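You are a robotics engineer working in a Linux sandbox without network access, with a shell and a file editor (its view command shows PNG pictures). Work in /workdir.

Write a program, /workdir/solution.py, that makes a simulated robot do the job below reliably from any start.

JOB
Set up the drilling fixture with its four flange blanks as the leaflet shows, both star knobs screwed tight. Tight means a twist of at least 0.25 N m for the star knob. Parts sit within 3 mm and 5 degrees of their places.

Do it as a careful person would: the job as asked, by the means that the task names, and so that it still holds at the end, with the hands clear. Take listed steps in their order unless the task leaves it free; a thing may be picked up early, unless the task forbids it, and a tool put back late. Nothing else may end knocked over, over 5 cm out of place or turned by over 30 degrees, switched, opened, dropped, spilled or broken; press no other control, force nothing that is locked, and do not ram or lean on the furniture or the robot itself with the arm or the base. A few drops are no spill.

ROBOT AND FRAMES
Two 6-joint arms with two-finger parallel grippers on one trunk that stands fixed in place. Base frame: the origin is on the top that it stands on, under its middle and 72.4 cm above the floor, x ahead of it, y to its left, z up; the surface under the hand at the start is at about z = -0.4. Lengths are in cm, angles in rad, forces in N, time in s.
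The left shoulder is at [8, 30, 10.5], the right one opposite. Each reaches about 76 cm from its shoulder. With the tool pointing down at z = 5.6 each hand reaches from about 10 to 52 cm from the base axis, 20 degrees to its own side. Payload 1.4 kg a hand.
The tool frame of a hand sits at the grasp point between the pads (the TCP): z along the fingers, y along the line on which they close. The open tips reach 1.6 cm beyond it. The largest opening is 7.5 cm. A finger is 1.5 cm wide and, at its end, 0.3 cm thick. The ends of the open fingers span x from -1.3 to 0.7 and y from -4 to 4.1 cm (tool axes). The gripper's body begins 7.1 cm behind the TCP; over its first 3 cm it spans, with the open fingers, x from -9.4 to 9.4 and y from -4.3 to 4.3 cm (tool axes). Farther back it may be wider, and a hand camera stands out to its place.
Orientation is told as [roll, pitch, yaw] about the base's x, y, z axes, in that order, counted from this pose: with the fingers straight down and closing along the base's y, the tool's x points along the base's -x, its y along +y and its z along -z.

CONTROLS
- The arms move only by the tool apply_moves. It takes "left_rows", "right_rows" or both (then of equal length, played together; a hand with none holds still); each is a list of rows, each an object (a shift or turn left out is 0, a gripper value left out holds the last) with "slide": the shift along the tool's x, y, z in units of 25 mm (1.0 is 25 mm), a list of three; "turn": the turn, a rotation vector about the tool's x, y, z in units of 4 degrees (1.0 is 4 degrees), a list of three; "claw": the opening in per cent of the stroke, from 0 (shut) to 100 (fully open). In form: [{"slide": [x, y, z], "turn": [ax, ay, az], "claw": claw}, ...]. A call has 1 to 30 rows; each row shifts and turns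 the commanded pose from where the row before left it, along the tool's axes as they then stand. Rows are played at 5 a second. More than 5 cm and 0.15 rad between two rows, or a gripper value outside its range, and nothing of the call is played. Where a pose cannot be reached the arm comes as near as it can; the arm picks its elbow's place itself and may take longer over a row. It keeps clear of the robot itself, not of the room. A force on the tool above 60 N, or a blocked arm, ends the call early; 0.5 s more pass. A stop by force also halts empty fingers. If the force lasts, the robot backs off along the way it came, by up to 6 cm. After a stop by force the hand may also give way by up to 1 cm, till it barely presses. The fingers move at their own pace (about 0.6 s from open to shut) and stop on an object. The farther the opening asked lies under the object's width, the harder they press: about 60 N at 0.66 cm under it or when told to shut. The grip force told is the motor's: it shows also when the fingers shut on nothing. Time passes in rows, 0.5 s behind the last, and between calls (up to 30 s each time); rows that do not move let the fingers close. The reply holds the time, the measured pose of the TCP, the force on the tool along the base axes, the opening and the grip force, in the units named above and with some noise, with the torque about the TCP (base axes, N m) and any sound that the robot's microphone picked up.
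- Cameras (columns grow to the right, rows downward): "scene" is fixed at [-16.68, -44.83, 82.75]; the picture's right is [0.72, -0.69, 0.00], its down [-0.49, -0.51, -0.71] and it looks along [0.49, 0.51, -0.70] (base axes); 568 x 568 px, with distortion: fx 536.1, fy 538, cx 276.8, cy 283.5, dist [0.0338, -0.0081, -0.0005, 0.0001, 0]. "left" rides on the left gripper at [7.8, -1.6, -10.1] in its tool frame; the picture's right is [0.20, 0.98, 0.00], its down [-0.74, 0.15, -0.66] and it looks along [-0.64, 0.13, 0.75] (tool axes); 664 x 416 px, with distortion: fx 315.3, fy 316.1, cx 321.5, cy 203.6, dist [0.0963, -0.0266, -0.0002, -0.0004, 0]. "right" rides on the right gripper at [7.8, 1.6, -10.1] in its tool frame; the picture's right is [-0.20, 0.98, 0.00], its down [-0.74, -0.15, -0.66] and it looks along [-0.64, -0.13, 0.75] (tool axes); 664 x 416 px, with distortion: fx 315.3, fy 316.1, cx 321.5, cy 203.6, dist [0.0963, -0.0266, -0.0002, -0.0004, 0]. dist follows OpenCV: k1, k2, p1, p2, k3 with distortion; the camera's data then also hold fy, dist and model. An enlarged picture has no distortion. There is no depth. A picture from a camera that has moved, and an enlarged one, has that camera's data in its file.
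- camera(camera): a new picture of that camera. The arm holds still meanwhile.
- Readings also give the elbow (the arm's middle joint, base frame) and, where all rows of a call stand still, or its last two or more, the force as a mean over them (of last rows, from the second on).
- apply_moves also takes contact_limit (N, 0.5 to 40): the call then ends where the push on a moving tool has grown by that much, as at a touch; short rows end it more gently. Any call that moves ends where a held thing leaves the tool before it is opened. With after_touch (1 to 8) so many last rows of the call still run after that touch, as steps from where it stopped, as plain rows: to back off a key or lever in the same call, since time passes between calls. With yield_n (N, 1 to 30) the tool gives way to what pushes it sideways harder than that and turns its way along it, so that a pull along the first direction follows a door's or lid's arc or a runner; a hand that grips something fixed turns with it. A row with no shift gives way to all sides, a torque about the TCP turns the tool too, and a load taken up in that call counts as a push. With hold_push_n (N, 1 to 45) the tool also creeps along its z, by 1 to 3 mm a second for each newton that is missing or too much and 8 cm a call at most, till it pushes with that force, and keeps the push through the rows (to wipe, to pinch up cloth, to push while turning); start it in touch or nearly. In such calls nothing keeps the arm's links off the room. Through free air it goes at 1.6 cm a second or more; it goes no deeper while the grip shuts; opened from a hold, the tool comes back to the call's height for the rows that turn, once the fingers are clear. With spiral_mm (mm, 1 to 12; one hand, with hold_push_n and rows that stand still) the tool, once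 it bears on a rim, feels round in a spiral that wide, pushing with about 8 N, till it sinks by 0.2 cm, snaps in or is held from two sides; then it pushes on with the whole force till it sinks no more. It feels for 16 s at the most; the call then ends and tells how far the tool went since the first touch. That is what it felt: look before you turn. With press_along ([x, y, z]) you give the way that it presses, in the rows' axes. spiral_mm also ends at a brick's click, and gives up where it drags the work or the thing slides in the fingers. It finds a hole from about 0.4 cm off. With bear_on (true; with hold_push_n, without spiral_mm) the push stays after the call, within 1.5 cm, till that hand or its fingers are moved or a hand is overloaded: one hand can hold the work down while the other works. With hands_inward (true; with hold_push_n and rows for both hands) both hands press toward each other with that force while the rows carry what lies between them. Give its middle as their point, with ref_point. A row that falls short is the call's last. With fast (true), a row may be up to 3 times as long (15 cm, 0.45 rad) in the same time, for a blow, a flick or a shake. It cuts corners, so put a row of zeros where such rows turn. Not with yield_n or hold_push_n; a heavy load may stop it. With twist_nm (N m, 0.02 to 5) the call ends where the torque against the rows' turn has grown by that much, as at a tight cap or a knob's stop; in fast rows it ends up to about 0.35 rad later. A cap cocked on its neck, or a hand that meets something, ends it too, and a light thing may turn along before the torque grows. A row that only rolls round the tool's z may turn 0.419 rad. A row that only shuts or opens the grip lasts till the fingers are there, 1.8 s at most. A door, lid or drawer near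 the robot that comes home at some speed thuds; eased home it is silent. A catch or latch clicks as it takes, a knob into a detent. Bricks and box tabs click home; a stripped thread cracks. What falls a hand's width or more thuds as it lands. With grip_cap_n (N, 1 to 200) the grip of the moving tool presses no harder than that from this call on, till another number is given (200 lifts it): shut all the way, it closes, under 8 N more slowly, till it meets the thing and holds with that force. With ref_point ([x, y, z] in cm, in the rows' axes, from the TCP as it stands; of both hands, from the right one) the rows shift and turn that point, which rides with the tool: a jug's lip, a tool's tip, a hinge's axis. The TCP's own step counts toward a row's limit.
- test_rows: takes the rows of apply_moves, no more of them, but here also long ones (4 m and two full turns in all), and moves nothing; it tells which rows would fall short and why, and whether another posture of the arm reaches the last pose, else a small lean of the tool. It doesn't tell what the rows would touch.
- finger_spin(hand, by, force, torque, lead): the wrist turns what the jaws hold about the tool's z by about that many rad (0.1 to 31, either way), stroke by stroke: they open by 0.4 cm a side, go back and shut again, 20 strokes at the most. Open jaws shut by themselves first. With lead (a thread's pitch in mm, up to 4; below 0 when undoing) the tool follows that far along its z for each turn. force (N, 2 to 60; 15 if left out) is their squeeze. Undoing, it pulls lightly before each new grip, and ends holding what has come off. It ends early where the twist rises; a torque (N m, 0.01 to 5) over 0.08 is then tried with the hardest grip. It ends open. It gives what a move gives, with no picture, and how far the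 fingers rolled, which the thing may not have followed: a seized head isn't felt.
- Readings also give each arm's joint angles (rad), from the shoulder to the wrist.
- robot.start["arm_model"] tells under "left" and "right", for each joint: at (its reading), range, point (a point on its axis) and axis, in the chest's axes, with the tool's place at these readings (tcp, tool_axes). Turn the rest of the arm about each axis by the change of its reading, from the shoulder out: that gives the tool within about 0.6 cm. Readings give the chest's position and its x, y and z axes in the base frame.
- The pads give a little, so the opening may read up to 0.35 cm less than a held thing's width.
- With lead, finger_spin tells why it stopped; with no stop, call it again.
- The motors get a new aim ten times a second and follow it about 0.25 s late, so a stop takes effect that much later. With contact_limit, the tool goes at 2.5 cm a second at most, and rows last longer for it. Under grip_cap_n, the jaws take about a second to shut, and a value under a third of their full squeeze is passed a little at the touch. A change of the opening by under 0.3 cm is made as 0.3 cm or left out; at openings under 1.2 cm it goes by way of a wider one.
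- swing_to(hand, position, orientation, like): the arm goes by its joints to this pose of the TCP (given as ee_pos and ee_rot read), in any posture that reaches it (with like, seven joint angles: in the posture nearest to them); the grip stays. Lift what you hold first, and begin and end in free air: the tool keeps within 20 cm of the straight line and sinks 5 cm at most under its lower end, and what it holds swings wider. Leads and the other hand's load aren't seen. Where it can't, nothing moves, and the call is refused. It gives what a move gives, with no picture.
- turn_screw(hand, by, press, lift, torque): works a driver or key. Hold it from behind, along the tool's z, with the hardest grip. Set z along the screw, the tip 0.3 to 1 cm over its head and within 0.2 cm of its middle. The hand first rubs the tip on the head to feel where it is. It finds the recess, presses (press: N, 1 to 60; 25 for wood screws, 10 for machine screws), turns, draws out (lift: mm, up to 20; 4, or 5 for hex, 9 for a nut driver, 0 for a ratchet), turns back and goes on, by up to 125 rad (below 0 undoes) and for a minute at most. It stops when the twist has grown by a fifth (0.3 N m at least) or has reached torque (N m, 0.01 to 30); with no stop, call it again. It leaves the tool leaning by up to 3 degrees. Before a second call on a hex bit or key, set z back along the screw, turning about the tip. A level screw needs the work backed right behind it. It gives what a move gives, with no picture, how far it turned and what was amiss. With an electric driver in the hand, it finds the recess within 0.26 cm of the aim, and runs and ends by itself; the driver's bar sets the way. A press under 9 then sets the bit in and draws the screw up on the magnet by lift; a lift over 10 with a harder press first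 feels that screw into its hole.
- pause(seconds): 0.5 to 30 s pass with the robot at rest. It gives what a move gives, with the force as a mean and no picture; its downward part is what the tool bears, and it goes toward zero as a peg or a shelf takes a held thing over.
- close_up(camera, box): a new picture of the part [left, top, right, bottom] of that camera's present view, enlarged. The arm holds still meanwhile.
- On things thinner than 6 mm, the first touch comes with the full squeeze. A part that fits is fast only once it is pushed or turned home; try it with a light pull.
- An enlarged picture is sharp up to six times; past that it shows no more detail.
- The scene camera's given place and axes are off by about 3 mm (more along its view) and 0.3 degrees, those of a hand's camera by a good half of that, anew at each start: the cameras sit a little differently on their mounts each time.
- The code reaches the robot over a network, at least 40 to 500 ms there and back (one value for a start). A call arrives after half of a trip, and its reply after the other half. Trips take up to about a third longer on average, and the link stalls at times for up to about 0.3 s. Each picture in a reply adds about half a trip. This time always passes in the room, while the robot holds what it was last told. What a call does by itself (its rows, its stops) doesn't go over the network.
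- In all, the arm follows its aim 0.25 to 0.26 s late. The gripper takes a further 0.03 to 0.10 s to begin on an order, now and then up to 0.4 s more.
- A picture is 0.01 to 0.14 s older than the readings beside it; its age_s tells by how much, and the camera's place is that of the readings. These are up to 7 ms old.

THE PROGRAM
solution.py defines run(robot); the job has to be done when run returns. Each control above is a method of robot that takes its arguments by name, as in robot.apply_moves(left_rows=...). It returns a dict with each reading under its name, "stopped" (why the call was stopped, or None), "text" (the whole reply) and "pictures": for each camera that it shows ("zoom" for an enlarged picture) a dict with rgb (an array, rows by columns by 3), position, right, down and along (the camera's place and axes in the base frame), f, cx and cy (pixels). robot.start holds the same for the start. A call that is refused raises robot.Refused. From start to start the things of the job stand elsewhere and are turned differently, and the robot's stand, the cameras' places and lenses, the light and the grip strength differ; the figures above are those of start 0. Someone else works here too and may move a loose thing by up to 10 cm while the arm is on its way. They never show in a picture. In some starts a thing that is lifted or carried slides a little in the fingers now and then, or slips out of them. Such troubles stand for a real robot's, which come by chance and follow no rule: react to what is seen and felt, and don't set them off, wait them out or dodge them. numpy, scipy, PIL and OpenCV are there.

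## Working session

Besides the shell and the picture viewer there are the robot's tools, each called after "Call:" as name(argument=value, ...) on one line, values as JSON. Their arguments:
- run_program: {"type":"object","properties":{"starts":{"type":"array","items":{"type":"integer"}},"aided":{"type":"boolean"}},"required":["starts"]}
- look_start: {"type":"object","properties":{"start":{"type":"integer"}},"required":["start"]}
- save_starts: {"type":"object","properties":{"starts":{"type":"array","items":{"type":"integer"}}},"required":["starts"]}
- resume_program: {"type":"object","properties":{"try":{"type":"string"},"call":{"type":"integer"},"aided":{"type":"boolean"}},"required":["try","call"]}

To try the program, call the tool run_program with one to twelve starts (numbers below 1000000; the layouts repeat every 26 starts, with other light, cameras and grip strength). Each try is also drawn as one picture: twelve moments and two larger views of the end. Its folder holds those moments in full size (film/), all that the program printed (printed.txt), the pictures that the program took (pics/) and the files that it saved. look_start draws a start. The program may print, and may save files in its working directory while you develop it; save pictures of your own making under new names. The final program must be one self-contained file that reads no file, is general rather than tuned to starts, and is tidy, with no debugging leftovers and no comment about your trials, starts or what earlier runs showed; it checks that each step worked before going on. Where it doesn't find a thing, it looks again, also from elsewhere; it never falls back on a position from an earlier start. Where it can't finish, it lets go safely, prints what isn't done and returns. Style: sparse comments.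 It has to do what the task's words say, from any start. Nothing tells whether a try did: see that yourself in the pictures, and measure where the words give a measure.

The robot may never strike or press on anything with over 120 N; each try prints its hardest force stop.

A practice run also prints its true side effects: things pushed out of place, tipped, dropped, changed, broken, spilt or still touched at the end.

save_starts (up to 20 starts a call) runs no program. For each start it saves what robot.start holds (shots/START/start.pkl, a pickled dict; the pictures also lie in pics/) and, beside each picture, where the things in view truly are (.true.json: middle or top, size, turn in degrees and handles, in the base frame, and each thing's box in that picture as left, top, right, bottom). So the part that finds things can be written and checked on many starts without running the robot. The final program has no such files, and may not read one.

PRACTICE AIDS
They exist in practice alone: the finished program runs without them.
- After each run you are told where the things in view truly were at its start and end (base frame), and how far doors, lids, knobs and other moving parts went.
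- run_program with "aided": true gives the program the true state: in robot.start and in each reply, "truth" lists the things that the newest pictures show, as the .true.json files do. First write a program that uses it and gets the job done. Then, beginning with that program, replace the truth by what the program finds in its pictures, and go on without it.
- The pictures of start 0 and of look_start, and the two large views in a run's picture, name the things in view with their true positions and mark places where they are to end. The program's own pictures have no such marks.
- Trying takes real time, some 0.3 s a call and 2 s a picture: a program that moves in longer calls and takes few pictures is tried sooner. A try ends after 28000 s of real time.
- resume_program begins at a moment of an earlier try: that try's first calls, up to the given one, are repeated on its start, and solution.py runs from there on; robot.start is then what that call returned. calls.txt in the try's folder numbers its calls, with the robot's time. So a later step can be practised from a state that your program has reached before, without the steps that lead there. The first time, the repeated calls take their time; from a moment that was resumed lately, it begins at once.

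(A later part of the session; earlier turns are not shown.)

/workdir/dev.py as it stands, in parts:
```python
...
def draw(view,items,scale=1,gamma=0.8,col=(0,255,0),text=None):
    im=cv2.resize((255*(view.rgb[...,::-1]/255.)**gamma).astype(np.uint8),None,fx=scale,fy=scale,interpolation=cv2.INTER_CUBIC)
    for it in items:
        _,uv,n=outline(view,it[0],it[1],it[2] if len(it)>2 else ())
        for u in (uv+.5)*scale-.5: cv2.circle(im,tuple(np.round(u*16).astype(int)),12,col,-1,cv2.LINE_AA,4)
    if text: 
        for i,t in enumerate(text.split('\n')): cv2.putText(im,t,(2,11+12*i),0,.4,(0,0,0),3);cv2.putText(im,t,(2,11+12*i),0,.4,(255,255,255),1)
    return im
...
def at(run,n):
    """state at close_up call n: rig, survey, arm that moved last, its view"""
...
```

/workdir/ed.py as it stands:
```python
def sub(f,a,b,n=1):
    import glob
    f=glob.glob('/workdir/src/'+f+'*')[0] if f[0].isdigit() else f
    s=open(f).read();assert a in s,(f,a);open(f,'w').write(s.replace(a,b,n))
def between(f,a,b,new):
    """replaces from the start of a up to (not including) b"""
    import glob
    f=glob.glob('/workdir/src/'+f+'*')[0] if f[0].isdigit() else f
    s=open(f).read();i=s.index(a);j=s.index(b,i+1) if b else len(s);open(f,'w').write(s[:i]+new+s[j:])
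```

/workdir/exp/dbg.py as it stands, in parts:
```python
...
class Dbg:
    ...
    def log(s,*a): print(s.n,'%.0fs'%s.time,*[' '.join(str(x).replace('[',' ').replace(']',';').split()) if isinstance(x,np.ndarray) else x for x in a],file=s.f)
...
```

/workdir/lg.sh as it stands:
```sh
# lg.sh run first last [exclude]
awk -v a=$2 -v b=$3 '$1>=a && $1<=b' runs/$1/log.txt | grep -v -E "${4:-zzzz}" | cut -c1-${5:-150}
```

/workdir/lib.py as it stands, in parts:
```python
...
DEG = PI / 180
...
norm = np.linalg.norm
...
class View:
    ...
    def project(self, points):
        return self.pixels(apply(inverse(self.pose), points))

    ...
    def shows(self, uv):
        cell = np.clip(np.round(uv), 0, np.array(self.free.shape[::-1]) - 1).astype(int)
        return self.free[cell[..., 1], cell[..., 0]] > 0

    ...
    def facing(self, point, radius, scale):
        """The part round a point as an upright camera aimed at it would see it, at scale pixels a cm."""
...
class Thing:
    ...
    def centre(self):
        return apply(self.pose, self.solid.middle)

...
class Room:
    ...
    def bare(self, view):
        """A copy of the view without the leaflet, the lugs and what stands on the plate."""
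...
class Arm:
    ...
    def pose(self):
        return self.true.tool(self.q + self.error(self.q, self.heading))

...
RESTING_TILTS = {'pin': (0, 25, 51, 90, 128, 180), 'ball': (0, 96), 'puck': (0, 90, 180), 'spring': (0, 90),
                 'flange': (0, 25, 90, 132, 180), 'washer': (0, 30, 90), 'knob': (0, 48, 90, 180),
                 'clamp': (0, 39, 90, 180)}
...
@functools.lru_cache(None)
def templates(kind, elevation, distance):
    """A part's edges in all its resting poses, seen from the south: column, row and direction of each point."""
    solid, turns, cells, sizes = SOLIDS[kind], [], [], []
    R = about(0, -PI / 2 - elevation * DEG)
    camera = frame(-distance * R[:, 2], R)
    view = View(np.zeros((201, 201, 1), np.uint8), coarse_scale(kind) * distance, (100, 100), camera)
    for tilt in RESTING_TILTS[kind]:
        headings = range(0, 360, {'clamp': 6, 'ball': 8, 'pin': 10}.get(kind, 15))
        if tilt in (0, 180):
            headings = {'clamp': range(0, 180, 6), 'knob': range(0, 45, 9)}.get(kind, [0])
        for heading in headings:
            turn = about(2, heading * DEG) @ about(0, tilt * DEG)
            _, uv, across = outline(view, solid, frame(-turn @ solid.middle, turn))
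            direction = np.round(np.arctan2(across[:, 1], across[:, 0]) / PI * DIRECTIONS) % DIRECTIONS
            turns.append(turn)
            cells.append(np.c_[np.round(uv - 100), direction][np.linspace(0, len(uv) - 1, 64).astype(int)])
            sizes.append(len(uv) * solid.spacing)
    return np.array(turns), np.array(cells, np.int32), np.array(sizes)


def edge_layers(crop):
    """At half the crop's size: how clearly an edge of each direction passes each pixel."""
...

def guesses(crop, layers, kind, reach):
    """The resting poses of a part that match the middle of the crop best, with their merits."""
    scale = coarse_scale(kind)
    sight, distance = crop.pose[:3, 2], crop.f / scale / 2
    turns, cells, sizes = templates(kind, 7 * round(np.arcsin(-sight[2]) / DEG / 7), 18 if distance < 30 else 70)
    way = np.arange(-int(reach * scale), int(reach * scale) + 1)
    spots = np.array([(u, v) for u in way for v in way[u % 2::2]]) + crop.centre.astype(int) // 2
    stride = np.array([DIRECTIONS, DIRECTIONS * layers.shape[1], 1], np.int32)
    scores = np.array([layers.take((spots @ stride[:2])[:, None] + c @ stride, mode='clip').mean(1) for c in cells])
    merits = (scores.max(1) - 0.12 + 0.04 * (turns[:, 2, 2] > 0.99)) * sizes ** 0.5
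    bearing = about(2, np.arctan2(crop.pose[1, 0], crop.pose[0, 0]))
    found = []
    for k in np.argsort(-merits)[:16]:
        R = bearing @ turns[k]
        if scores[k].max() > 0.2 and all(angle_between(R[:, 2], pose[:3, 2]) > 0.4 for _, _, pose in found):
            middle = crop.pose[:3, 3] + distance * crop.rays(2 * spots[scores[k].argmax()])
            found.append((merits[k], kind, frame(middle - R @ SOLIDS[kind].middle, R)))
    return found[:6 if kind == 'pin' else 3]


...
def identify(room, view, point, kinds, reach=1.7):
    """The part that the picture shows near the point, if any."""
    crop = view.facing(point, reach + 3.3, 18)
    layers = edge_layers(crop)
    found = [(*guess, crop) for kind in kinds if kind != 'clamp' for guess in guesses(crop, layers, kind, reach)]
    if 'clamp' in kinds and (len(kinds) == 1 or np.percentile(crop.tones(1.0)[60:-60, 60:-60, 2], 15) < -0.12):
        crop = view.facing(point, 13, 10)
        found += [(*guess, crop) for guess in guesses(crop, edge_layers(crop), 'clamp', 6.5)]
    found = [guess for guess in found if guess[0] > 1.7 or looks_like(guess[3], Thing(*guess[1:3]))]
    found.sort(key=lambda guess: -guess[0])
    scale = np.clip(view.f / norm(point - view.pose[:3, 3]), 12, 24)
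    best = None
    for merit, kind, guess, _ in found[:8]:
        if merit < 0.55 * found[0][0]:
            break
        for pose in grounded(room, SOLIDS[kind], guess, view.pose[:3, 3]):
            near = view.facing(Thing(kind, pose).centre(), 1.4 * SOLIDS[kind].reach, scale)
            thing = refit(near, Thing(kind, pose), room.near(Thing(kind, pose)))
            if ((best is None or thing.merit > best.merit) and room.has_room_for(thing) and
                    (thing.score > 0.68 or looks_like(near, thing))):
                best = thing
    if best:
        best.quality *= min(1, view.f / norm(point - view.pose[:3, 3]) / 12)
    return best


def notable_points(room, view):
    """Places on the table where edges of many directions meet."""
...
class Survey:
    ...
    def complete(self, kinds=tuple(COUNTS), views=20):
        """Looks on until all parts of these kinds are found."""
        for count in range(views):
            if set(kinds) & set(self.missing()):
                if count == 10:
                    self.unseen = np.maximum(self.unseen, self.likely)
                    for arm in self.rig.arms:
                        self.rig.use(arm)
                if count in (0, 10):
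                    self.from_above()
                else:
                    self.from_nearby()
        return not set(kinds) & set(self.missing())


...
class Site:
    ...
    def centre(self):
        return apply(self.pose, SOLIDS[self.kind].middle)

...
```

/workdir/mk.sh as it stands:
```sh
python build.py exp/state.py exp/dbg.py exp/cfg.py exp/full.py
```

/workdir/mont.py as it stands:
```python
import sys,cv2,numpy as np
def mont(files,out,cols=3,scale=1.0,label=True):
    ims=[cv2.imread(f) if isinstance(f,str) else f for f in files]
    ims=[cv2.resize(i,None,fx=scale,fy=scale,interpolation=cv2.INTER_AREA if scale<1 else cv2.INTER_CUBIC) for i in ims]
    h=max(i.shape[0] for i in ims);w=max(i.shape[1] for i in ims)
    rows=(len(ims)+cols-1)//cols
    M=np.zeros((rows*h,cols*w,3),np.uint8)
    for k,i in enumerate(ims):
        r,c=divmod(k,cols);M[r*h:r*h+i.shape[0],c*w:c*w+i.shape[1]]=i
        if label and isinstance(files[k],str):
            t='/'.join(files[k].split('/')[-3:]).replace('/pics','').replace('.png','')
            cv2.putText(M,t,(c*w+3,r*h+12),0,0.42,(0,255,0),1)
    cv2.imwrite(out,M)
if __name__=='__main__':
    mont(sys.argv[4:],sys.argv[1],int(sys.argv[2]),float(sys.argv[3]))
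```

View /tmp/a.png

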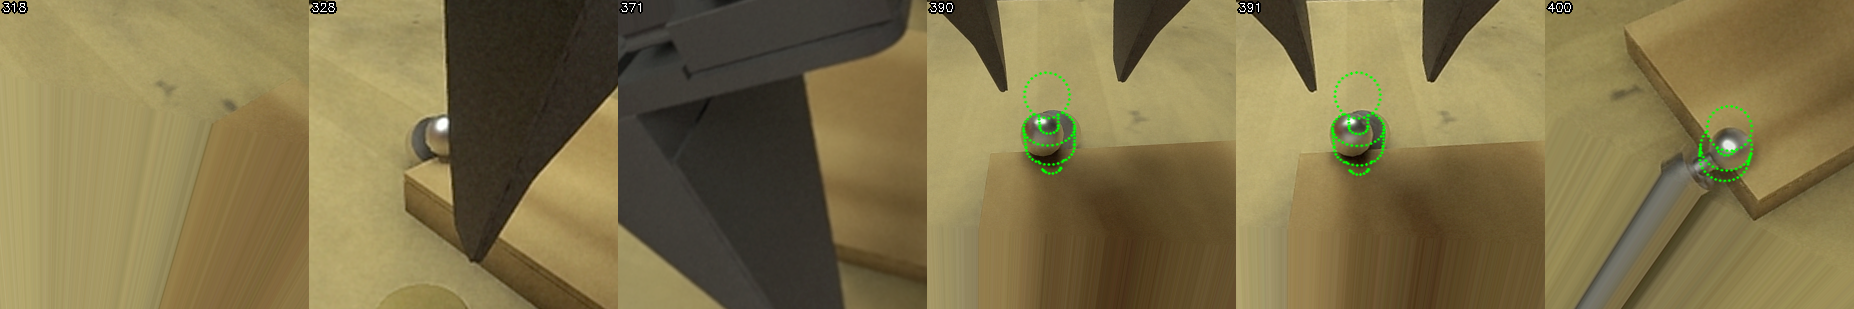

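```bash
cd /workdir && python - <<'E'
from ed import *
between('70',"RESTING_TILTS =","DIRECTIONS =","""RESTING_TILTS = {'pin': (0, 25, 51, 90, 128, 180), 'ball': (0, 58, 96), 'puck': (0, 55, 90, 180), 'spring': (0, 50, 90),
                 'flange': (0, 25, 90, 132, 180), 'washer': (0, 30, 90), 'knob': (0, 48, 90, 180),
                 'clamp': (0, 39, 90, 180)}
""")
E
cat t_det.py; python t_det.py ball,puck,spring close zoom 2>&1 | tail -8; ./mk.sh
cat > t_a.py <<'E'
from dev import *
ims=[]
ns=[int(l.split()[0]) for l in open('runs/032_start74/log.txt') if ' note ' in l and '102.' not in l and int(l.split()[0])>315]
for n in ns:
    rig,s,a,v=at('032_start74',n)
    if v is None: continue
    P=np.array([32.6,15.6,1.5]);uv=v.project(P)
    if not v.shows(uv): continue
    near=v.facing(P,5,20);t=identify(rig.room,rig.room.bare(v),P,['ball'],1.7)
    pts=notable_points(rig.room,rig.room.bare(v))
    print(n,uv.round(),norm(pts-P,axis=1).min().round(1),t and (round(t.score,2),round(t.quality,2),t.centre().round(1),round(np.arccos(t.pose[2,2])/DEG)))
    ims.append(draw(near,[(t.solid,t.pose)] if t else [],text=str(n)))
ims+=[0*ims[0]]*(-len(ims)%8)
cv2.imwrite('/tmp/a.png',np.vstack([np.hstack(ims[i:i+8]) for i in range(0,len(ims),8)]));print(len(ns))
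E
python t_a.py;python t_det.py ball,puck,spring close zoom 2>&1 | tail -8
```

```text
import os;os.environ['OPENBLAS_NUM_THREADS']='1'
from dev import *
from multiprocessing import Pool
cv2.setNumThreads(1)
def one(s):
    room,I,log=loadrun(f'runs/011_start{s}');T=[t for t in I['truth'].values() if t['name'] in KIND];C=np.array([t['centre'] for t in T]);out=[]
    for i,e in enumerate(log):
        if e['tag'] not in sys.argv[2:] or 't' not in e or KIND.get(e['t']['name']) not in sys.argv[1].split(','): continue
        v=room.bare(logview(e))
        f=identify(room,v,np.array(e['t']['centre']),list(SOLIDS))
        k=KIND[e['t']['name']]
        out.append((s,i,e['tag'],k,f and f.kind,f and round(f.score,2),f and round(norm(f.centre()-e['t']['centre']),1),f and round(angle_between(f.pose[:3,2],EZ)/DEG)))
    return out
if __name__=='__main__':
    with Pool(2) as p: R=sum(p.map(one,RUNS),[])
    for k in sys.argv[1].split(','):
        Q=[r for r in R if r[3]==k];ok=[r for r in Q if r[4]==k and r[6]<2]
        print(k,len(ok),'/',len(Q),'score',np.percentile([r[5] for r in ok],[0,10,50,90]),'tilts',sorted(r[7] for r in ok if r[7]>12))
        for r in Q:
            if r not in ok: print('  ',r)
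ball 20 / 20 score [0.65  0.669 0.76  0.8  ] tilts [95, 96, 96, 96]
puck 19 / 20 score [0.74  0.756 0.82  0.866] tilts [89, 90]
   (13, 21, 'zoom', 'puck', 'puck', np.float64(0.82), np.float64(2.1), 1)
spring 40 / 40 score [0.62  0.679 0.785 0.85 ] tilts []
355 [581. 213.] 0.7 (np.float64(0.61), np.float64(0.09), array([32.1, 16.3,  2. ]), 54)
382 [517. 182.] 2.9 (np.float64(0.47), np.float64(0.03), array([32.2, 17.5,  1.9]), 57)
391 [300.  90.] 1.5 (np.float64(0.42), np.float64(0.12), array([30.8, 16.2,  2.1]), 57)
400 [263.  30.] 1.3 (np.float64(0.48), np.float64(0.12), array([31.6, 16.1,  2. ]), 56)
408 [346. 229.] 1.0 (np.float64(0.63), np.float64(0.27), array([31.7, 16.3,  2. ]), 54)
441 [591. 237.] 0.5 (np.float64(0.53), np.float64(0.07), array([30.8, 13.3,  3.8]), 62)
459 [580. 101.] 1.2 (np.float64(0.55), np.float64(0.03), array([32. , 16.9,  2.1]), 58)
461 [490. 175.] 2.6 None
467 [438. 183.] 2.1 None
469 [536.  79.] 1.9 (np.float64(0.53), np.float64(0.04), array([31.9, 17.1,  2. ]), 57)
471 [598.  35.] 2.5 (np.float64(0.41), np.float64(0.03), array([31.4, 14.5,  3.1]), 102)
485 [512.  60.] 1.4 (np.float64(0.43), np.float64(0.04), array([31. , 13.2,  3.8]), 65)
487 [607.  76.] 0.7 (np.float64(0.38), np.float64(0.05), array([32.9, 17.4,  1.9]), 57)
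493 [521. 157.] 0.4 (np.float64(0.54), np.float64(0.06), array([30.6, 13.8,  3.8]), 59)
495 [505. 260.] 0.7 None
497 [478. 222.] 3.2 None
506 [352. 155.] 1.2 (np.float64(0.58), np.float64(0.33), array([31.4, 16.2,  2.3]), 54)
513 [361.  84.] 1.1 (np.float64(0.5), np.float64(0.25), array([31.6, 16.2,  1.9]), 55)
521 [436. 103.] 1.0 (np.float64(0.46), np.float64(0.18), array([31.4, 15.9,  2.1]), 55)
545 [482. 163.] 2.8 None
580 [361. 277.] 16.6 None
582 [567.  26.] 0.9 (np.float64(0.54), np.float64(0.04), array([31.7, 16.8,  2. ]), 54)
588 [493. 161.] 2.0 None
605 [435. 154.] 1.8 (np.float64(0.67), np.float64(0.36), array([32.1, 16.4,  2.1]), 54)
617 [445. 203.] 2.4 None
640 [605. 181.] 1.3 (np.float64(0.53), np.float64(0.02), array([31.8, 16.9,  1.9]), 58)
657 [505. 157.] 2.5 None
659 [538. 189.] 5.9 None
663 [523. 205.] 2.5 (np.float64(0.45), np.float64(0.02), array([31.1, 17.7,  1.9]), 61)
667 [635. 325.] 0.5 (np.float64(0.45), np.float64(0.01), array([32.7, 16.6,  2. ]), 56)
671 [618.   2.] 0.7 None
685 [616.  54.] 1.5 (np.float64(0.56), np.float64(0.04), array([31.8, 16.7,  2. ]), 55)
689 [607.  81.] 1.2 (np.float64(0.41), np.float64(0.09), array([31. , 13.7,  3.9]), 59)
695 [560. 159.] 9.3 (np.float64(0.28), np.float64(0.0), array([31.9, 21.8,  1.3]), 102)
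697 [464. 200.] 2.5 None
709 [604.  83.] 0.5 (np.float64(0.64), np.float64(0.05), array([31.7, 16.7,  2. ]), 54)
711 [616.  17.] 0.7 (np.float64(0.62), np.float64(0.02), array([31.6, 16.5,  2. ]), 53)
715 [547. 194.] 1.8 (np.float64(0.4), np.float64(0.07), array([32.7, 17.3,  2.1]), 57)
717 [649.  43.] 0.5 None
728 [637. 338.] 1.3 None
736 [469. 182.] 3.4 (np.float64(0.45), np.float64(0.02), array([32.2, 17.7,  1.9]), 58)
746 [600. 190.] 0.4 (np.float64(0.45), np.float64(0.08), array([32.2, 16.8,  2.1]), 53)
750 [602. 167.] 9.5 (np.float64(0.47), np.float64(0.04), array([31.3, 12.1,  3.9]), 70)
776 [604. 115.] 2.0 None
780 [619. 179.] 1.2 None
788 [293.  95.] 1.6 (np.float64(0.65), np.float64(0.4), array([31.4, 16.1,  2.3]), 53)
797 [265. 136.] 1.3 (np.float64(0.39), np.float64(0.09), array([31.5, 16.1,  1.9]), 54)
802 [516.  80.] 1.4 (np.float64(0.55), np.float64(0.05), array([32.2, 17.1,  2. ]), 57)
808 [558.  26.] 0.3 (np.float64(0.43), np.float64(0.04), array([30.8, 12.9,  3.9]), 63)
810 [594.  85.] 0.4 (np.float64(0.61), np.float64(0.05), array([31.9, 16.6,  2.1]), 56)
812 [527. 151.] 2.7 (np.float64(0.35), np.float64(0.03), array([32.5, 18.4,  1.3]), 100)
830 [534. 233.] 1.1 (np.float64(0.47), np.float64(0.03), array([31.4, 18.8,  1.3]), 104)
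832 [554. 225.] 2.1 None
849 [569. 150.] 2.2 (np.float64(0.37), np.float64(0.06), array([31.1, 13.3,  3.9]), 57)
897 [360.  64.] 1.0 (np.float64(0.64), np.float64(0.36), array([31.4, 16.1,  2.3]), 54)
907 [491. 175.] 4.5 (np.float64(0.43), np.float64(0.04), array([32.7, 21.4,  1.3]), 103)
919 [619.  60.] 0.8 (np.float64(0.41), np.float64(0.06), array([32.8, 17.3,  2. ]), 58)
945 [588. 248.] 1.1 None
951 [492. 201.] 2.9 (np.float64(0.28), np.float64(0.01), array([30.4, 13.2,  3.8]), 62)
973 [298. 121.] 0.8 (np.float64(0.43), np.float64(0.17), array([31.3, 15.9,  2. ]), 56)
999 [652. 283.] 1.1 None
1005 [506. 176.] 0.7 (np.float64(0.58), np.float64(0.04), array([31.9, 16.7,  2. ]), 55)
1007 [586.  13.] 0.6 (np.float64(0.62), np.float64(0.01), array([31.8, 16.6,  2. ]), 55)
1030 [526. 246.] 1.2 (np.float64(0.47), np.float64(0.03), array([32.2, 17.1,  2.2]), 58)
1065 [286.   8.] 0.8 (np.float64(0.52), np.float64(0.14), array([31.1, 16. ,  1.9]), 55)
1088 [610. 281.] 1.3 (np.float64(0.42), np.float64(0.02), array([31.7, 18.8,  1.5]), 92)
1090 [555. 144.] 2.5 (np.float64(0.43), np.float64(0.02), array([32. , 17.9,  1.9]), 57)
1115 [572. 251.] 2.7 None
1125 [630. 151.] 0.9 (np.float64(0.36), np.float64(0.02), array([30.6, 13.2,  3.9]), 60)
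1141 [659. 402.] 0.6 None
1149 [629. 123.] 0.9 (np.float64(0.56), np.float64(0.02), array([31.8, 16.7,  2. ]), 57)
1164 [535. 222.] 9.4 None
1166 [618. 249.] 0.6 None
1170 [640. 205.] 3.7 (np.float64(0.31), np.float64(0.0), array([32.3, 22.4,  1.2]), 104)
1172 [539. 147.] 0.7 (np.float64(0.51), np.float64(0.04), array([31.9, 18.5,  1.4]), 109)
1184 [278. 129.] 0.8 (np.float64(0.5), np.float64(0.19), array([31.5, 15.7,  2.2]), 52)
1205 [568. 179.] 9.6 None
1207 [639. 263.] 1.5 (np.float64(0.34), np.float64(0.01), array([31.6, 18.1,  1.8]), 65)
1210 [319. 180.] 2.3 (np.float64(0.42), np.float64(0.15), array([31.6, 15.5,  2.1]), 53)
1243 [564. 189.] 0.3 (np.float64(0.5), np.float64(0.03), array([31.7, 16.6,  2.1]), 55)
1247 [295. 211.] 0.4 (np.float64(0.5), np.float64(0.15), array([31.4, 16.3,  2.2]), 55)
1254 [406.  82.] 1.5 (np.float64(0.57), np.float64(0.32), array([31.6, 16. ,  2. ]), 54)
1267 [510.  41.] 0.5 (np.float64(0.61), np.float64(0.05), array([31.8, 16.7,  2. ]), 55)
1285 [581.  86.] 1.0 (np.float64(0.45), np.float64(0.03), array([32.2, 19. ,  1.3]), 109)
1293 [570. 212.] 3.2 None
1317 [626. 203.] 0.7 (np.float64(0.39), np.float64(0.05), array([32. , 16.5,  2.1]), 52)
1323 [657. 125.] 1.1 None
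1325 [628. 113.] 0.6 (np.float64(0.39), np.float64(0.05), array([32.4, 16.8,  2.1]), 54)
1341 [583. 263.] 0.8 None
1343 [475. 208.] 3.4 (np.float64(0.43), np.float64(0.02), array([32.2, 17.8,  1.9]), 57)
1355 [562. 232.] 1.6 (np.float64(0.41), np.float64(0.02), array([31. , 20.7,  1.2]), 103)
1357 [575. 185.] 6.1 None
1361 [292. 133.] 1.9 (np.float64(0.59), np.float64(0.34), array([31.3, 16. ,  2.2]), 54)
1368 [241.  81.] 0.3 (np.float64(0.56), np.float64(0.31), array([31.6, 16.1,  2. ]), 54)
1371 [644. 185.] 3.4 None
1375 [629. 120.] 1.7 (np.float64(0.43), np.float64(0.02), array([31. , 11.8,  4. ]), 67)
1379 [569. 211.] 10.0 None
1398 [598. 208.] 2.1 (np.float64(0.43), np.float64(0.03), array([31.7, 19.7,  1.3]), 107)
1402 [645. 199.] 2.6 None
1404 [604.  69.] 3.8 (np.float64(0.38), np.float64(0.05), array([32.3, 18.7,  1.3]), 99)
1418 [556. 221.] 3.4 (np.float64(0.4), np.float64(0.06), array([32.9, 17.8,  2. ]), 61)
1427 [485. 151.] 2.7 (np.float64(0.45), np.float64(0.03), array([32.9, 18.9,  1.3]), 103)
1435 [633. 219.] 0.9 (np.float64(0.55), np.float64(0.03), array([31.8, 16.9,  1.9]), 54)
1458 [644. 102.] 0.7 None
1460 [645. 255.] 0.8 None
1477 [570. 159.] 1.9 (np.float64(0.54), np.float64(0.03), array([31.8, 17. ,  2. ]), 55)
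1479 [583.  77.] 2.4 (np.float64(0.38), np.float64(0.04), array([32.6, 17.5,  2. ]), 58)
1485 [588. 222.] 1.9 (np.float64(0.47), np.float64(0.05), array([30.5, 13.4,  3.9]), 65)
1489 [659. 300.] 0.7 None
1491 [592. 260.] 1.0 None
1506 [493. 112.] 3.2 None
1508 [520. 125.] 2.1 None
1516 [544. 222.] 1.5 None
1543 [459. 157.] 0.7 None
1545 [658. 221.] 0.5 None
1549 [614.  19.] 0.4 (np.float64(0.54), np.float64(0.07), array([32.1, 17.2,  2.1]), 60)
1569 [543. 248.] 1.0 None
1579 [599. 133.] 0.6 (np.float64(0.56), np.float64(0.02), array([31.8, 16.8,  2. ]), 58)
1584 [249. 102.] 0.4 (np.float64(0.67), np.float64(0.42), array([31.6, 16.1,  2. ]), 54)
1591 [551. 102.] 2.1 (np.float64(0.56), np.float64(0.05), array([33. , 16.2,  2. ]), 52)
1593 [467. 124.] 1.5 (np.float64(0.52), np.float64(0.02), array([32.7, 15.9,  2. ]), 55)
1595 [606. 265.] 1.7 (np.float64(0.53), np.float64(0.01), array([32.9, 15.9,  1.9]), 57)
1597 [484. 213.] 1.5 (np.float64(0.66), np.float64(0.04), array([32.9, 16.1,  1.9]), 52)
1601 [652.  73.] 1.3 (np.float64(0.34), np.float64(0.02), array([32.5, 14.1,  3.3]), 94)
1607 [651.  75.] 1.7 None
1621 [495. 138.] 1.8 None
1642 [334. 174.] 1.8 (np.float64(0.52), np.float64(0.19), array([32.6, 15.4,  2.2]), 55)
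1651 [638. 174.] 0.9 (np.float64(0.68), np.float64(0.13), array([32.8, 15.7,  2. ]), 53)
1653 [514. 147.] 1.5 (np.float64(0.49), np.float64(0.02), array([32.9, 15.9,  2. ]), 55)
1657 [529. 253.] 1.5 (np.float64(0.51), np.float64(0.01), array([33. , 15.9,  2. ]), 56)
1680 [646.  67.] 1.7 (np.float64(0.55), np.float64(0.03), array([33.7, 16. ,  2. ]), 58)
1684 [504. 198.] 2.2 (np.float64(0.58), np.float64(0.05), array([33.2, 16.3,  1.9]), 56)
1688 [608. 174.] 7.4 (np.float64(0.33), np.float64(0.01), array([35. , 21.8,  1.2]), 99)
1692 [626. 105.] 1.1 (np.float64(0.63), np.float64(0.1), array([33. , 16. ,  1.9]), 53)
1703 [562. 250.] 0.4 None
1707 [543.  94.] 1.7 (np.float64(0.48), np.float64(0.02), array([33. , 16.1,  2. ]), 54)
1711 [486. 214.] 1.9 (np.float64(0.53), np.float64(0.02), array([32.9, 16.2,  2. ]), 55)
1719 [592.  15.] 1.6 (np.float64(0.38), np.float64(0.03), array([33.3, 15.7,  2.1]), 59)
1737 [659. 149.] 2.1 (np.float64(0.45), np.float64(0.01), array([34.2, 16.2,  1.9]), 57)
1743 [641.  83.] 1.5 (np.float64(0.59), np.float64(0.06), array([33.1, 16. ,  1.9]), 53)
1749 [544. 194.] 1.6 (np.float64(0.4), np.float64(0.09), array([32.6, 12.6,  3.9]), 61)
1754 [283. 133.] 0.6 (np.float64(0.44), np.float64(0.13), array([32.4, 15. ,  2.3]), 55)
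1763 [496. 125.] 2.3 None
1769 [435. 115.] 1.2 (np.float64(0.56), np.float64(0.18), array([33. , 15.3,  2. ]), 55)
1773 [620.  72.] 1.1 (np.float64(0.6), np.float64(0.11), array([33.1, 16. ,  2. ]), 53)
1777 [516. 120.] 1.7 (np.float64(0.36), np.float64(0.02), array([34.7, 17.9,  1.2]), 95)
1797 [518. 151.] 0.9 (np.float64(0.57), np.float64(0.12), array([33.1, 15.9,  2. ]), 53)
1813 [330. 116.] 1.5 (np.float64(0.53), np.float64(0.25), array([32.6, 15.2,  2.2]), 54)
1821 [551.  75.] 1.8 (np.float64(0.38), np.float64(0.03), array([33.6, 17.5,  1.3]), 94)
1825 [630. 226.] 2.1 (np.float64(0.58), np.float64(0.03), array([33.2, 16.3,  2.1]), 58)
1827 [598. 177.] 1.7 (np.float64(0.59), np.float64(0.04), array([33.5, 16.3,  2.1]), 57)
1829 [567. 138.] 1.8 (np.float64(0.53), np.float64(0.02), array([33.2, 16. ,  2. ]), 59)
1835 [585. 181.] 0.8 (np.float64(0.62), np.float64(0.12), array([33.1, 15.6,  2. ]), 54)
1837 [595. 133.] 1.8 (np.float64(0.53), np.float64(0.02), array([33.1, 16. ,  2. ]), 55)
1851 [609. 159.] 1.1 (np.float64(0.6), np.float64(0.04), array([33.2, 15.8,  2. ]), 56)
1855 [530. 172.] 2.3 (np.float64(0.55), np.float64(0.02), array([33.1, 16.5,  2. ]), 59)
1874 [360.  98.] 0.8 (np.float64(0.52), np.float64(0.19), array([32.9, 15.1,  2.2]), 54)
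505
ball 20 / 20 score [0.65  0.669 0.76  0.8  ] tilts [95, 96, 96, 96]
puck 19 / 20 score [0.74  0.756 0.82  0.866] tilts [89, 90]
   (13, 21, 'zoom', 'puck', 'puck', np.float64(0.82), np.float64(2.1), 1)
spring 40 / 40 score [0.62  0.679 0.785 0.85 ] tilts []
```

View /tmp/a.png

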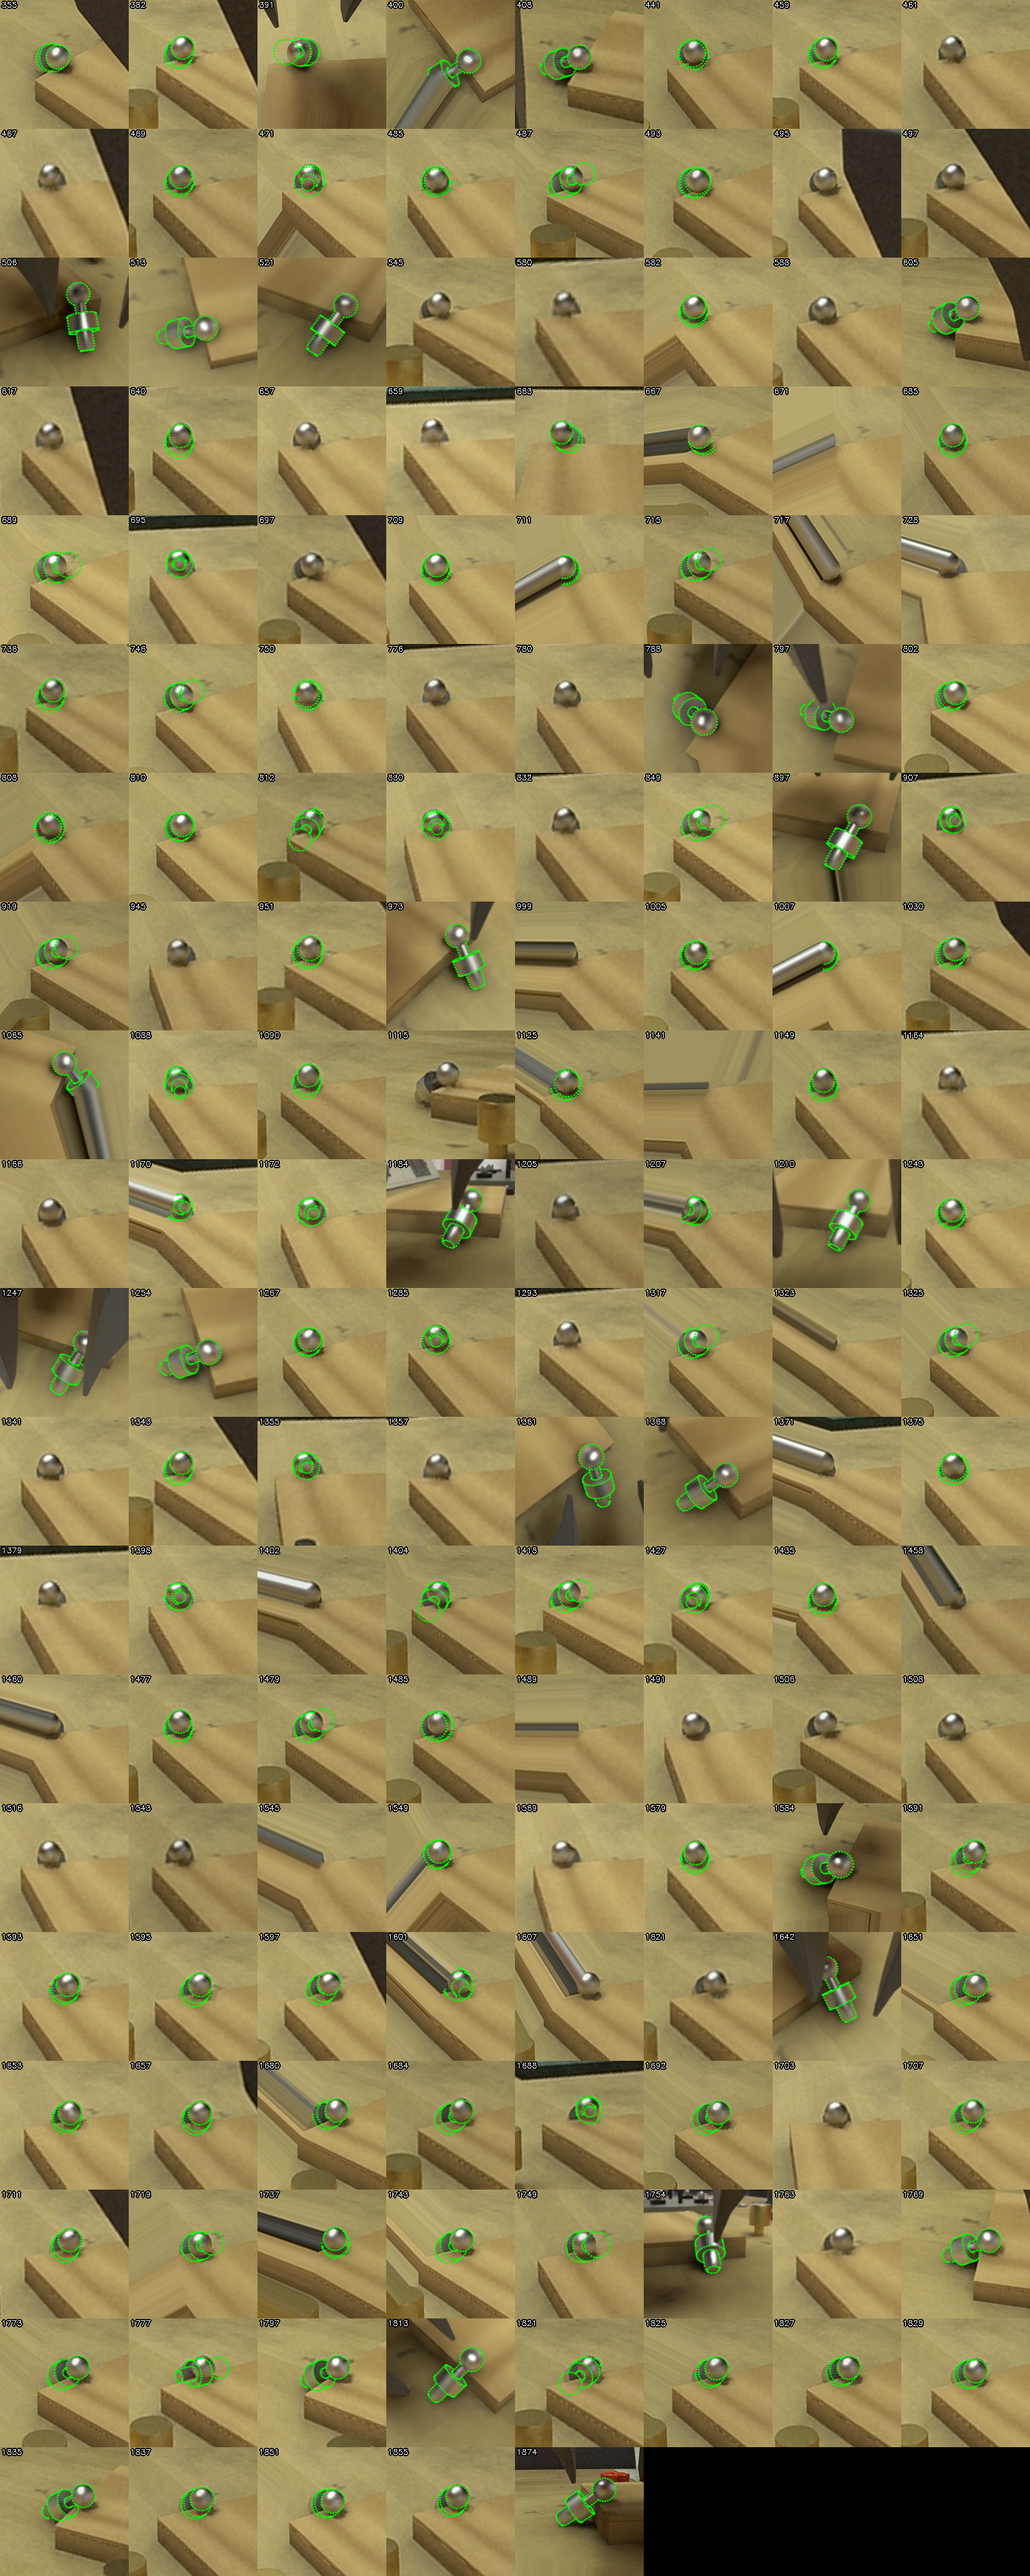

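```bash
cd /workdir && cat src/50_room.py | sed -n 1,40p; for s in 33 35 36 37 38 58; do echo "== $s"; grep -E 'Trying' runs/032_start$s/log.txt | grep -v TEST | cut -c1-100; done
```

```text
# ---------------------------------------------------------------- the room

class Trouble(Exception):
    """A step did not work."""


class Thing:
    def __init__(self, kind, pose, solid=None):
        self.kind, self.pose, self.solid = kind, pose, solid or SOLIDS[kind]
        self.setbacks = 0

    def centre(self):
        return apply(self.pose, self.solid.middle)

    def flipped(self):
        heights = self.solid.pieces[0].corners()[:, 2]
        return Thing(self.kind, self.pose @ frame((heights.min() + heights.max()) * EZ, about(0, PI)))

    def blocks(self):
        return [block.moved(self.pose) for block in self.solid.blocks]


def fixture(plate):
    return [Thing('plate', plate, PLATE)] + [Thing('stud', plate @ frame([*at, 0]), STUD) for at in STUDS]


def staged(view, camera, things, covers=()):
    """The things as fit_edges takes them."""
    return [(view, camera, thing.solid, thing.pose, [(t.solid, t.pose) for t in [*things, *covers] if t is not thing])
            for thing in things]


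class Room:
    def __init__(self):
        self.level, self.origin, self.plate = -0.4, np.zeros(3), None
        self.furniture, self.loose, self.fitted = [], [], []
        self.unknown_height = 6.5

== 33
== 35
91 192s PRINT Trying again: the pin is not where it was
242 457s PRINT Trying again: the ball does not show between the fingers
395 709s PRINT Trying again: the right hand does not get there
400 724s PRINT Trying again: the spring is not where it was
445 857s PRINT Trying again: the spring has moved
== 36
367 612s PRINT Trying again: the ball does not find its seat
446 771s PRINT Trying again: the right arm fell short (stopped in row 8 (right hand): the held thing
588 1031s PRINT Trying again: the spring cannot be set down as it is held
760 1277s PRINT Trying again: the right hand was held up (stopped in row 6 (right hand): the held th
== 37
132 308s PRINT Trying again: the pin is not where it was
387 839s PRINT Trying again: the spring cannot be set down as it is held
982 1858s PRINT Trying again: the knob does not go home
== 38
84 191s PRINT Trying again: the right hand was held up (stopped in row 7 (right hand): the held thin
155 292s PRINT Trying again: the left hand does not get there
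371 717s PRINT Trying again: the left arm fell short (stopped in row 4 (left hand): the held thing l
389 772s PRINT Trying again: the ball is not where it was
628 1169s PRINT Trying again: the right hand was held up (stopped in row 3 (right hand): the held th
825 1454s PRINT Trying again: the left arm fell short (stopped in row 6 (left hand): the held thing 
1093 1830s PRINT Trying again: the left hand was held up (stopped in row 6 (left hand): the held thi
1102 1845s PRINT Trying again: the knob has moved
== 58
702 1212s PRINT Trying again: the clamp is not where it was
```

```bash
cd /workdir && python - <<'E'
from ed import *
sub('70',"'ball': (0, 58, 96)","'ball': (0, 55, 96)")
sub('70','''def templates(kind, elevation, distance):
    """A part's edges in all its resting poses,''','''def templates(kind, any_tilt, elevation, distance):
    """A part's edges in all its resting poses,''')
sub('70',"    for tilt in RESTING_TILTS[kind]:\n","    for tilt in sorted({*RESTING_TILTS[kind], *range(0, 181 * any_tilt, 20)}):\n")
sub('70',"def guesses(crop, layers, kind, reach):","def guesses(room, crop, layers, kind, reach):")
sub('70',"""    turns, cells, sizes = templates(kind, 7 * round(np.arcsin(-sight[2]) / DEG / 7), 18 if distance < 30 else 70)
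""","""    elevation = 7 * round(np.arcsin(-sight[2]) / DEG / 7)
    turns, cells, sizes = templates(kind, kind == room.long_lost, elevation, 18 if distance < 30 else 70)
""")
sub('70',"""    found = [(*guess, crop) for kind in kinds if kind != 'clamp' for guess in guesses(crop, layers, kind, reach)]""","""    found = [(*guess, crop) for kind in kinds if kind != 'clamp' for guess in guesses(room, crop, layers, kind, reach)]""")
sub('70',"guesses(crop, edge_layers(crop), 'clamp', 6.5)","guesses(room, crop, edge_layers(crop), 'clamp', 6.5)")
sub('50',"        self.unknown_height = 6.5\n","        self.unknown_height, self.long_lost = 6.5, None\n")
sub('75',"""                    self.unseen = np.maximum(self.unseen, self.likely)
""","""                    self.unseen, self.room.long_lost = np.maximum(self.unseen, self.likely), self.last_taken
""")
E
./mk.sh; python lint.py; sed -n 88,95p src/25_clear.py; ./lg.sh 032_start35 225 250 'travel' 140; ./lg.sh 032_start35 380 402 'travel' 140;  ./lg.sh 032_start36 322 368 'travel|plate' 140;  ./lg.sh 032_start37 950 984 'travel|plate' 140
```

```text
once ['run']
attr never read set()
edges unused {'eye'}
25 93 122 POLE = np.vstack([[0, 0, 3, 5.4], beads(
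    return (apart.min(1).reshape(spheres.shape[:-1]) - spheres[..., 3]).min(-1)


UPPER_ARM = [slab(8.2, 5.4, 0, 30), Block(frame(R=about(0, PI / 2)), (4.4, 3.3))]
ARM_BASES = [slab(9.2, width, -1, top, (6, y)) for width, top in ((22, 2), (18.8, 6.3)) for y in (30, -30)]
POLE = np.vstack([[0, 0, 3, 5.4], beads((0, 0, 8), (-15.6, 0, 55), 3.4, 17), beads((-15.6, 0, 57), (-11, 0, 66), 6.5, 3)])
STAND = [column(5.6, -1, 0.7), column(4.95, 0, 9), slab(9, 22, -1, 1, (5.2, 30)), slab(9, 22, -1, 1, (5.2, -30)),
         slab(7.6, 9, 0, 9, (6, 30)), slab(7.6, 9, 0, 9, (6, -30))]
226 424s   held 0.66 0.70 change -1. 0.1 0.2 0.1 0.2 -0.1; vs plan 2.6 0.1 3.1; open 2.07
229 430s PRINT Trying again: TEST SLIP ball
232 433s   note 41. 20. 18.; ['ball']
234 433s   note -23. -33. 91.; []
234 433s PICK ball left 49.8 22.6 -0.3; lean -75 w 2.2 price 71.2 -> -6.1 -14.1 -0.6;
236 449s   spot ball 0.75 1.00 moved -0. -0.14 0.18; tilt 97 low 0.21
238 451s   spot ball 0.73 1.00 moved -0.01 0.17 -0.15; tilt 96 low 0.06
239 453s   settle -1.9 -0.5 -0.1 0. -0.2 0. ;
242 457s PRINT Trying again: the ball does not show between the fingers
248 471s   spot ball 0.69 0.91 moved 0.38 0.79 -0.33; tilt 96 low 0.13
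248 471s PICK ball left 23.6 -11.5 -0.2; lean -52 w 2.2 price 22.4 -> -0. -4.5 1.2;
250 484s   spot ball 0.68 1.00 moved 0.05 0.07 -0.1 ; tilt 97 low 0.03
380 676s     plate 0.80 205 corr 0.3 0.2 0. ;
381 676s   DONE spring 0.58 0.71 -0.3 -0.3 1.7 -0.5 -1.2 0. ;
381 676s PICK spring right 13.7 16. -0.5; lean -90 w 2.2 price 29.7 -> -2. -14.8 -0.8;
385 693s   spot spring 0.67 1.00 moved 0.25 -0.21 0.16; tilt 91 low 0.02
385 693s PICK spring right 14. 15.8 -0.4; lean 60 w 2.2 price 19.7 -> 7. 0. 1.5;
387 696s   spot spring 0.54 0.99 moved -0.35 0.04 -0.34; tilt 98 low -0.48
389 699s   spot spring 0.50 1.00 moved -0.27 0.14 -0.32; tilt 90 low -0.61
395 709s PRINT Trying again: the right hand does not get there
395 709s PICK spring left 13.4 16. -0.5; lean 60 w 2.2 price 19.9 -> 7. 0. 1.5;
400 724s   note 12. 15. 16.; ['spring']
400 724s   spot spring 0.39 0.91 moved 0.35 0. 0.02; tilt 86 low -0.70
400 724s PRINT Trying again: the spring is not where it was
402 724s   note -23. -33. 91.; ['spring']
325 562s   held 0.51 0.47 change -0. -0.1 -0. 0.1 -0.1 0.1; vs plan 1.9 -1.2 5.8; open 1.67
330 568s   lowered 1.23 -1.3 -0.7 -2.2 0.4 0.4 0. ; F [-1.2, 3.3, 1.8]
331 571s   lowered 1.12 -3.7 -2.1 -2. -0.1 1.3 0. ; F [-0.5, 4.4, 2.8]
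335 574s   held 0.56 0.47 change 0.1 0.1 -0. -0.1 0.1 -0.2; vs plan 2. -1.1 5.7; open 1.67
346 585s   lowered 0.98 0.5 -0.8 1. -0.4 -0.7 0. ; F [0.2, 1.2, 2.0]
347 587s   lowered 0.80 -0.8 -1.4 1.4 -0.6 -0.2 -0. ; F [-0.3, 3.3, 2.0]
351 590s   held 0.57 0.47 change -0. -0.1 -0. 0.1 -0. 0.2; vs plan 2. -1.2 5.7; open 1.67
356 597s   lowered 1.53 -0.1 -2.4 5.8 -0.7 -1.2 -0. ; F [-0.3, 0.8, 0.9]
357 599s   lowered 0.87 -1. -2.6 6.2 -0.8 -0.9 -0. ; F [0.0, 2.4, 2.5]
361 602s   held 0.55 0.47 change 0.1 0.1 0. -0.1 0.1 -0.2; vs plan 2.1 -1.1 5.7; open 1.67
364 606s   lowered 1.00 -2. -0.4 -4.7 0.1 0.4 0. ; F [0.0, 2.7, 1.8]
365 609s   lowered 1.37 -5.2 -2. -4.1 -0.6 1.8 0. ; F [-0.9, 4.4, 4.5]
367 612s PRINT Trying again: the ball does not find its seat
954 1820s   lowered 0.91 -1.6 2.3 -4.1 -1.4 0.6 0. ; F [-0.8, 3.9, 0.9]
955 1823s   lowered 1.31 -3.3 5.5 -4.2 -2.7 3.7 0. ; F [-1.4, -3.0, 5.9]
959 1826s   held 0.79 0.85 change 0.4 -0.2 0.2 0.2 1.5 0.4; vs plan -0.6 -0.2 -0.7; open 3.96
978 1851s   lowered 0.84 -0.6 -0.4 3.1 -1.3 0.9 -0. ; F [-1.8, 6.6, -0.9]
981 1853s   held 0.79 0.86 change 0.3 -0.2 -0.6 0.5 -1.2 1.3; vs plan -0.2 -0.3 -1.3; open 4.0
982 1858s PRINT Trying again: the knob does not go home
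```

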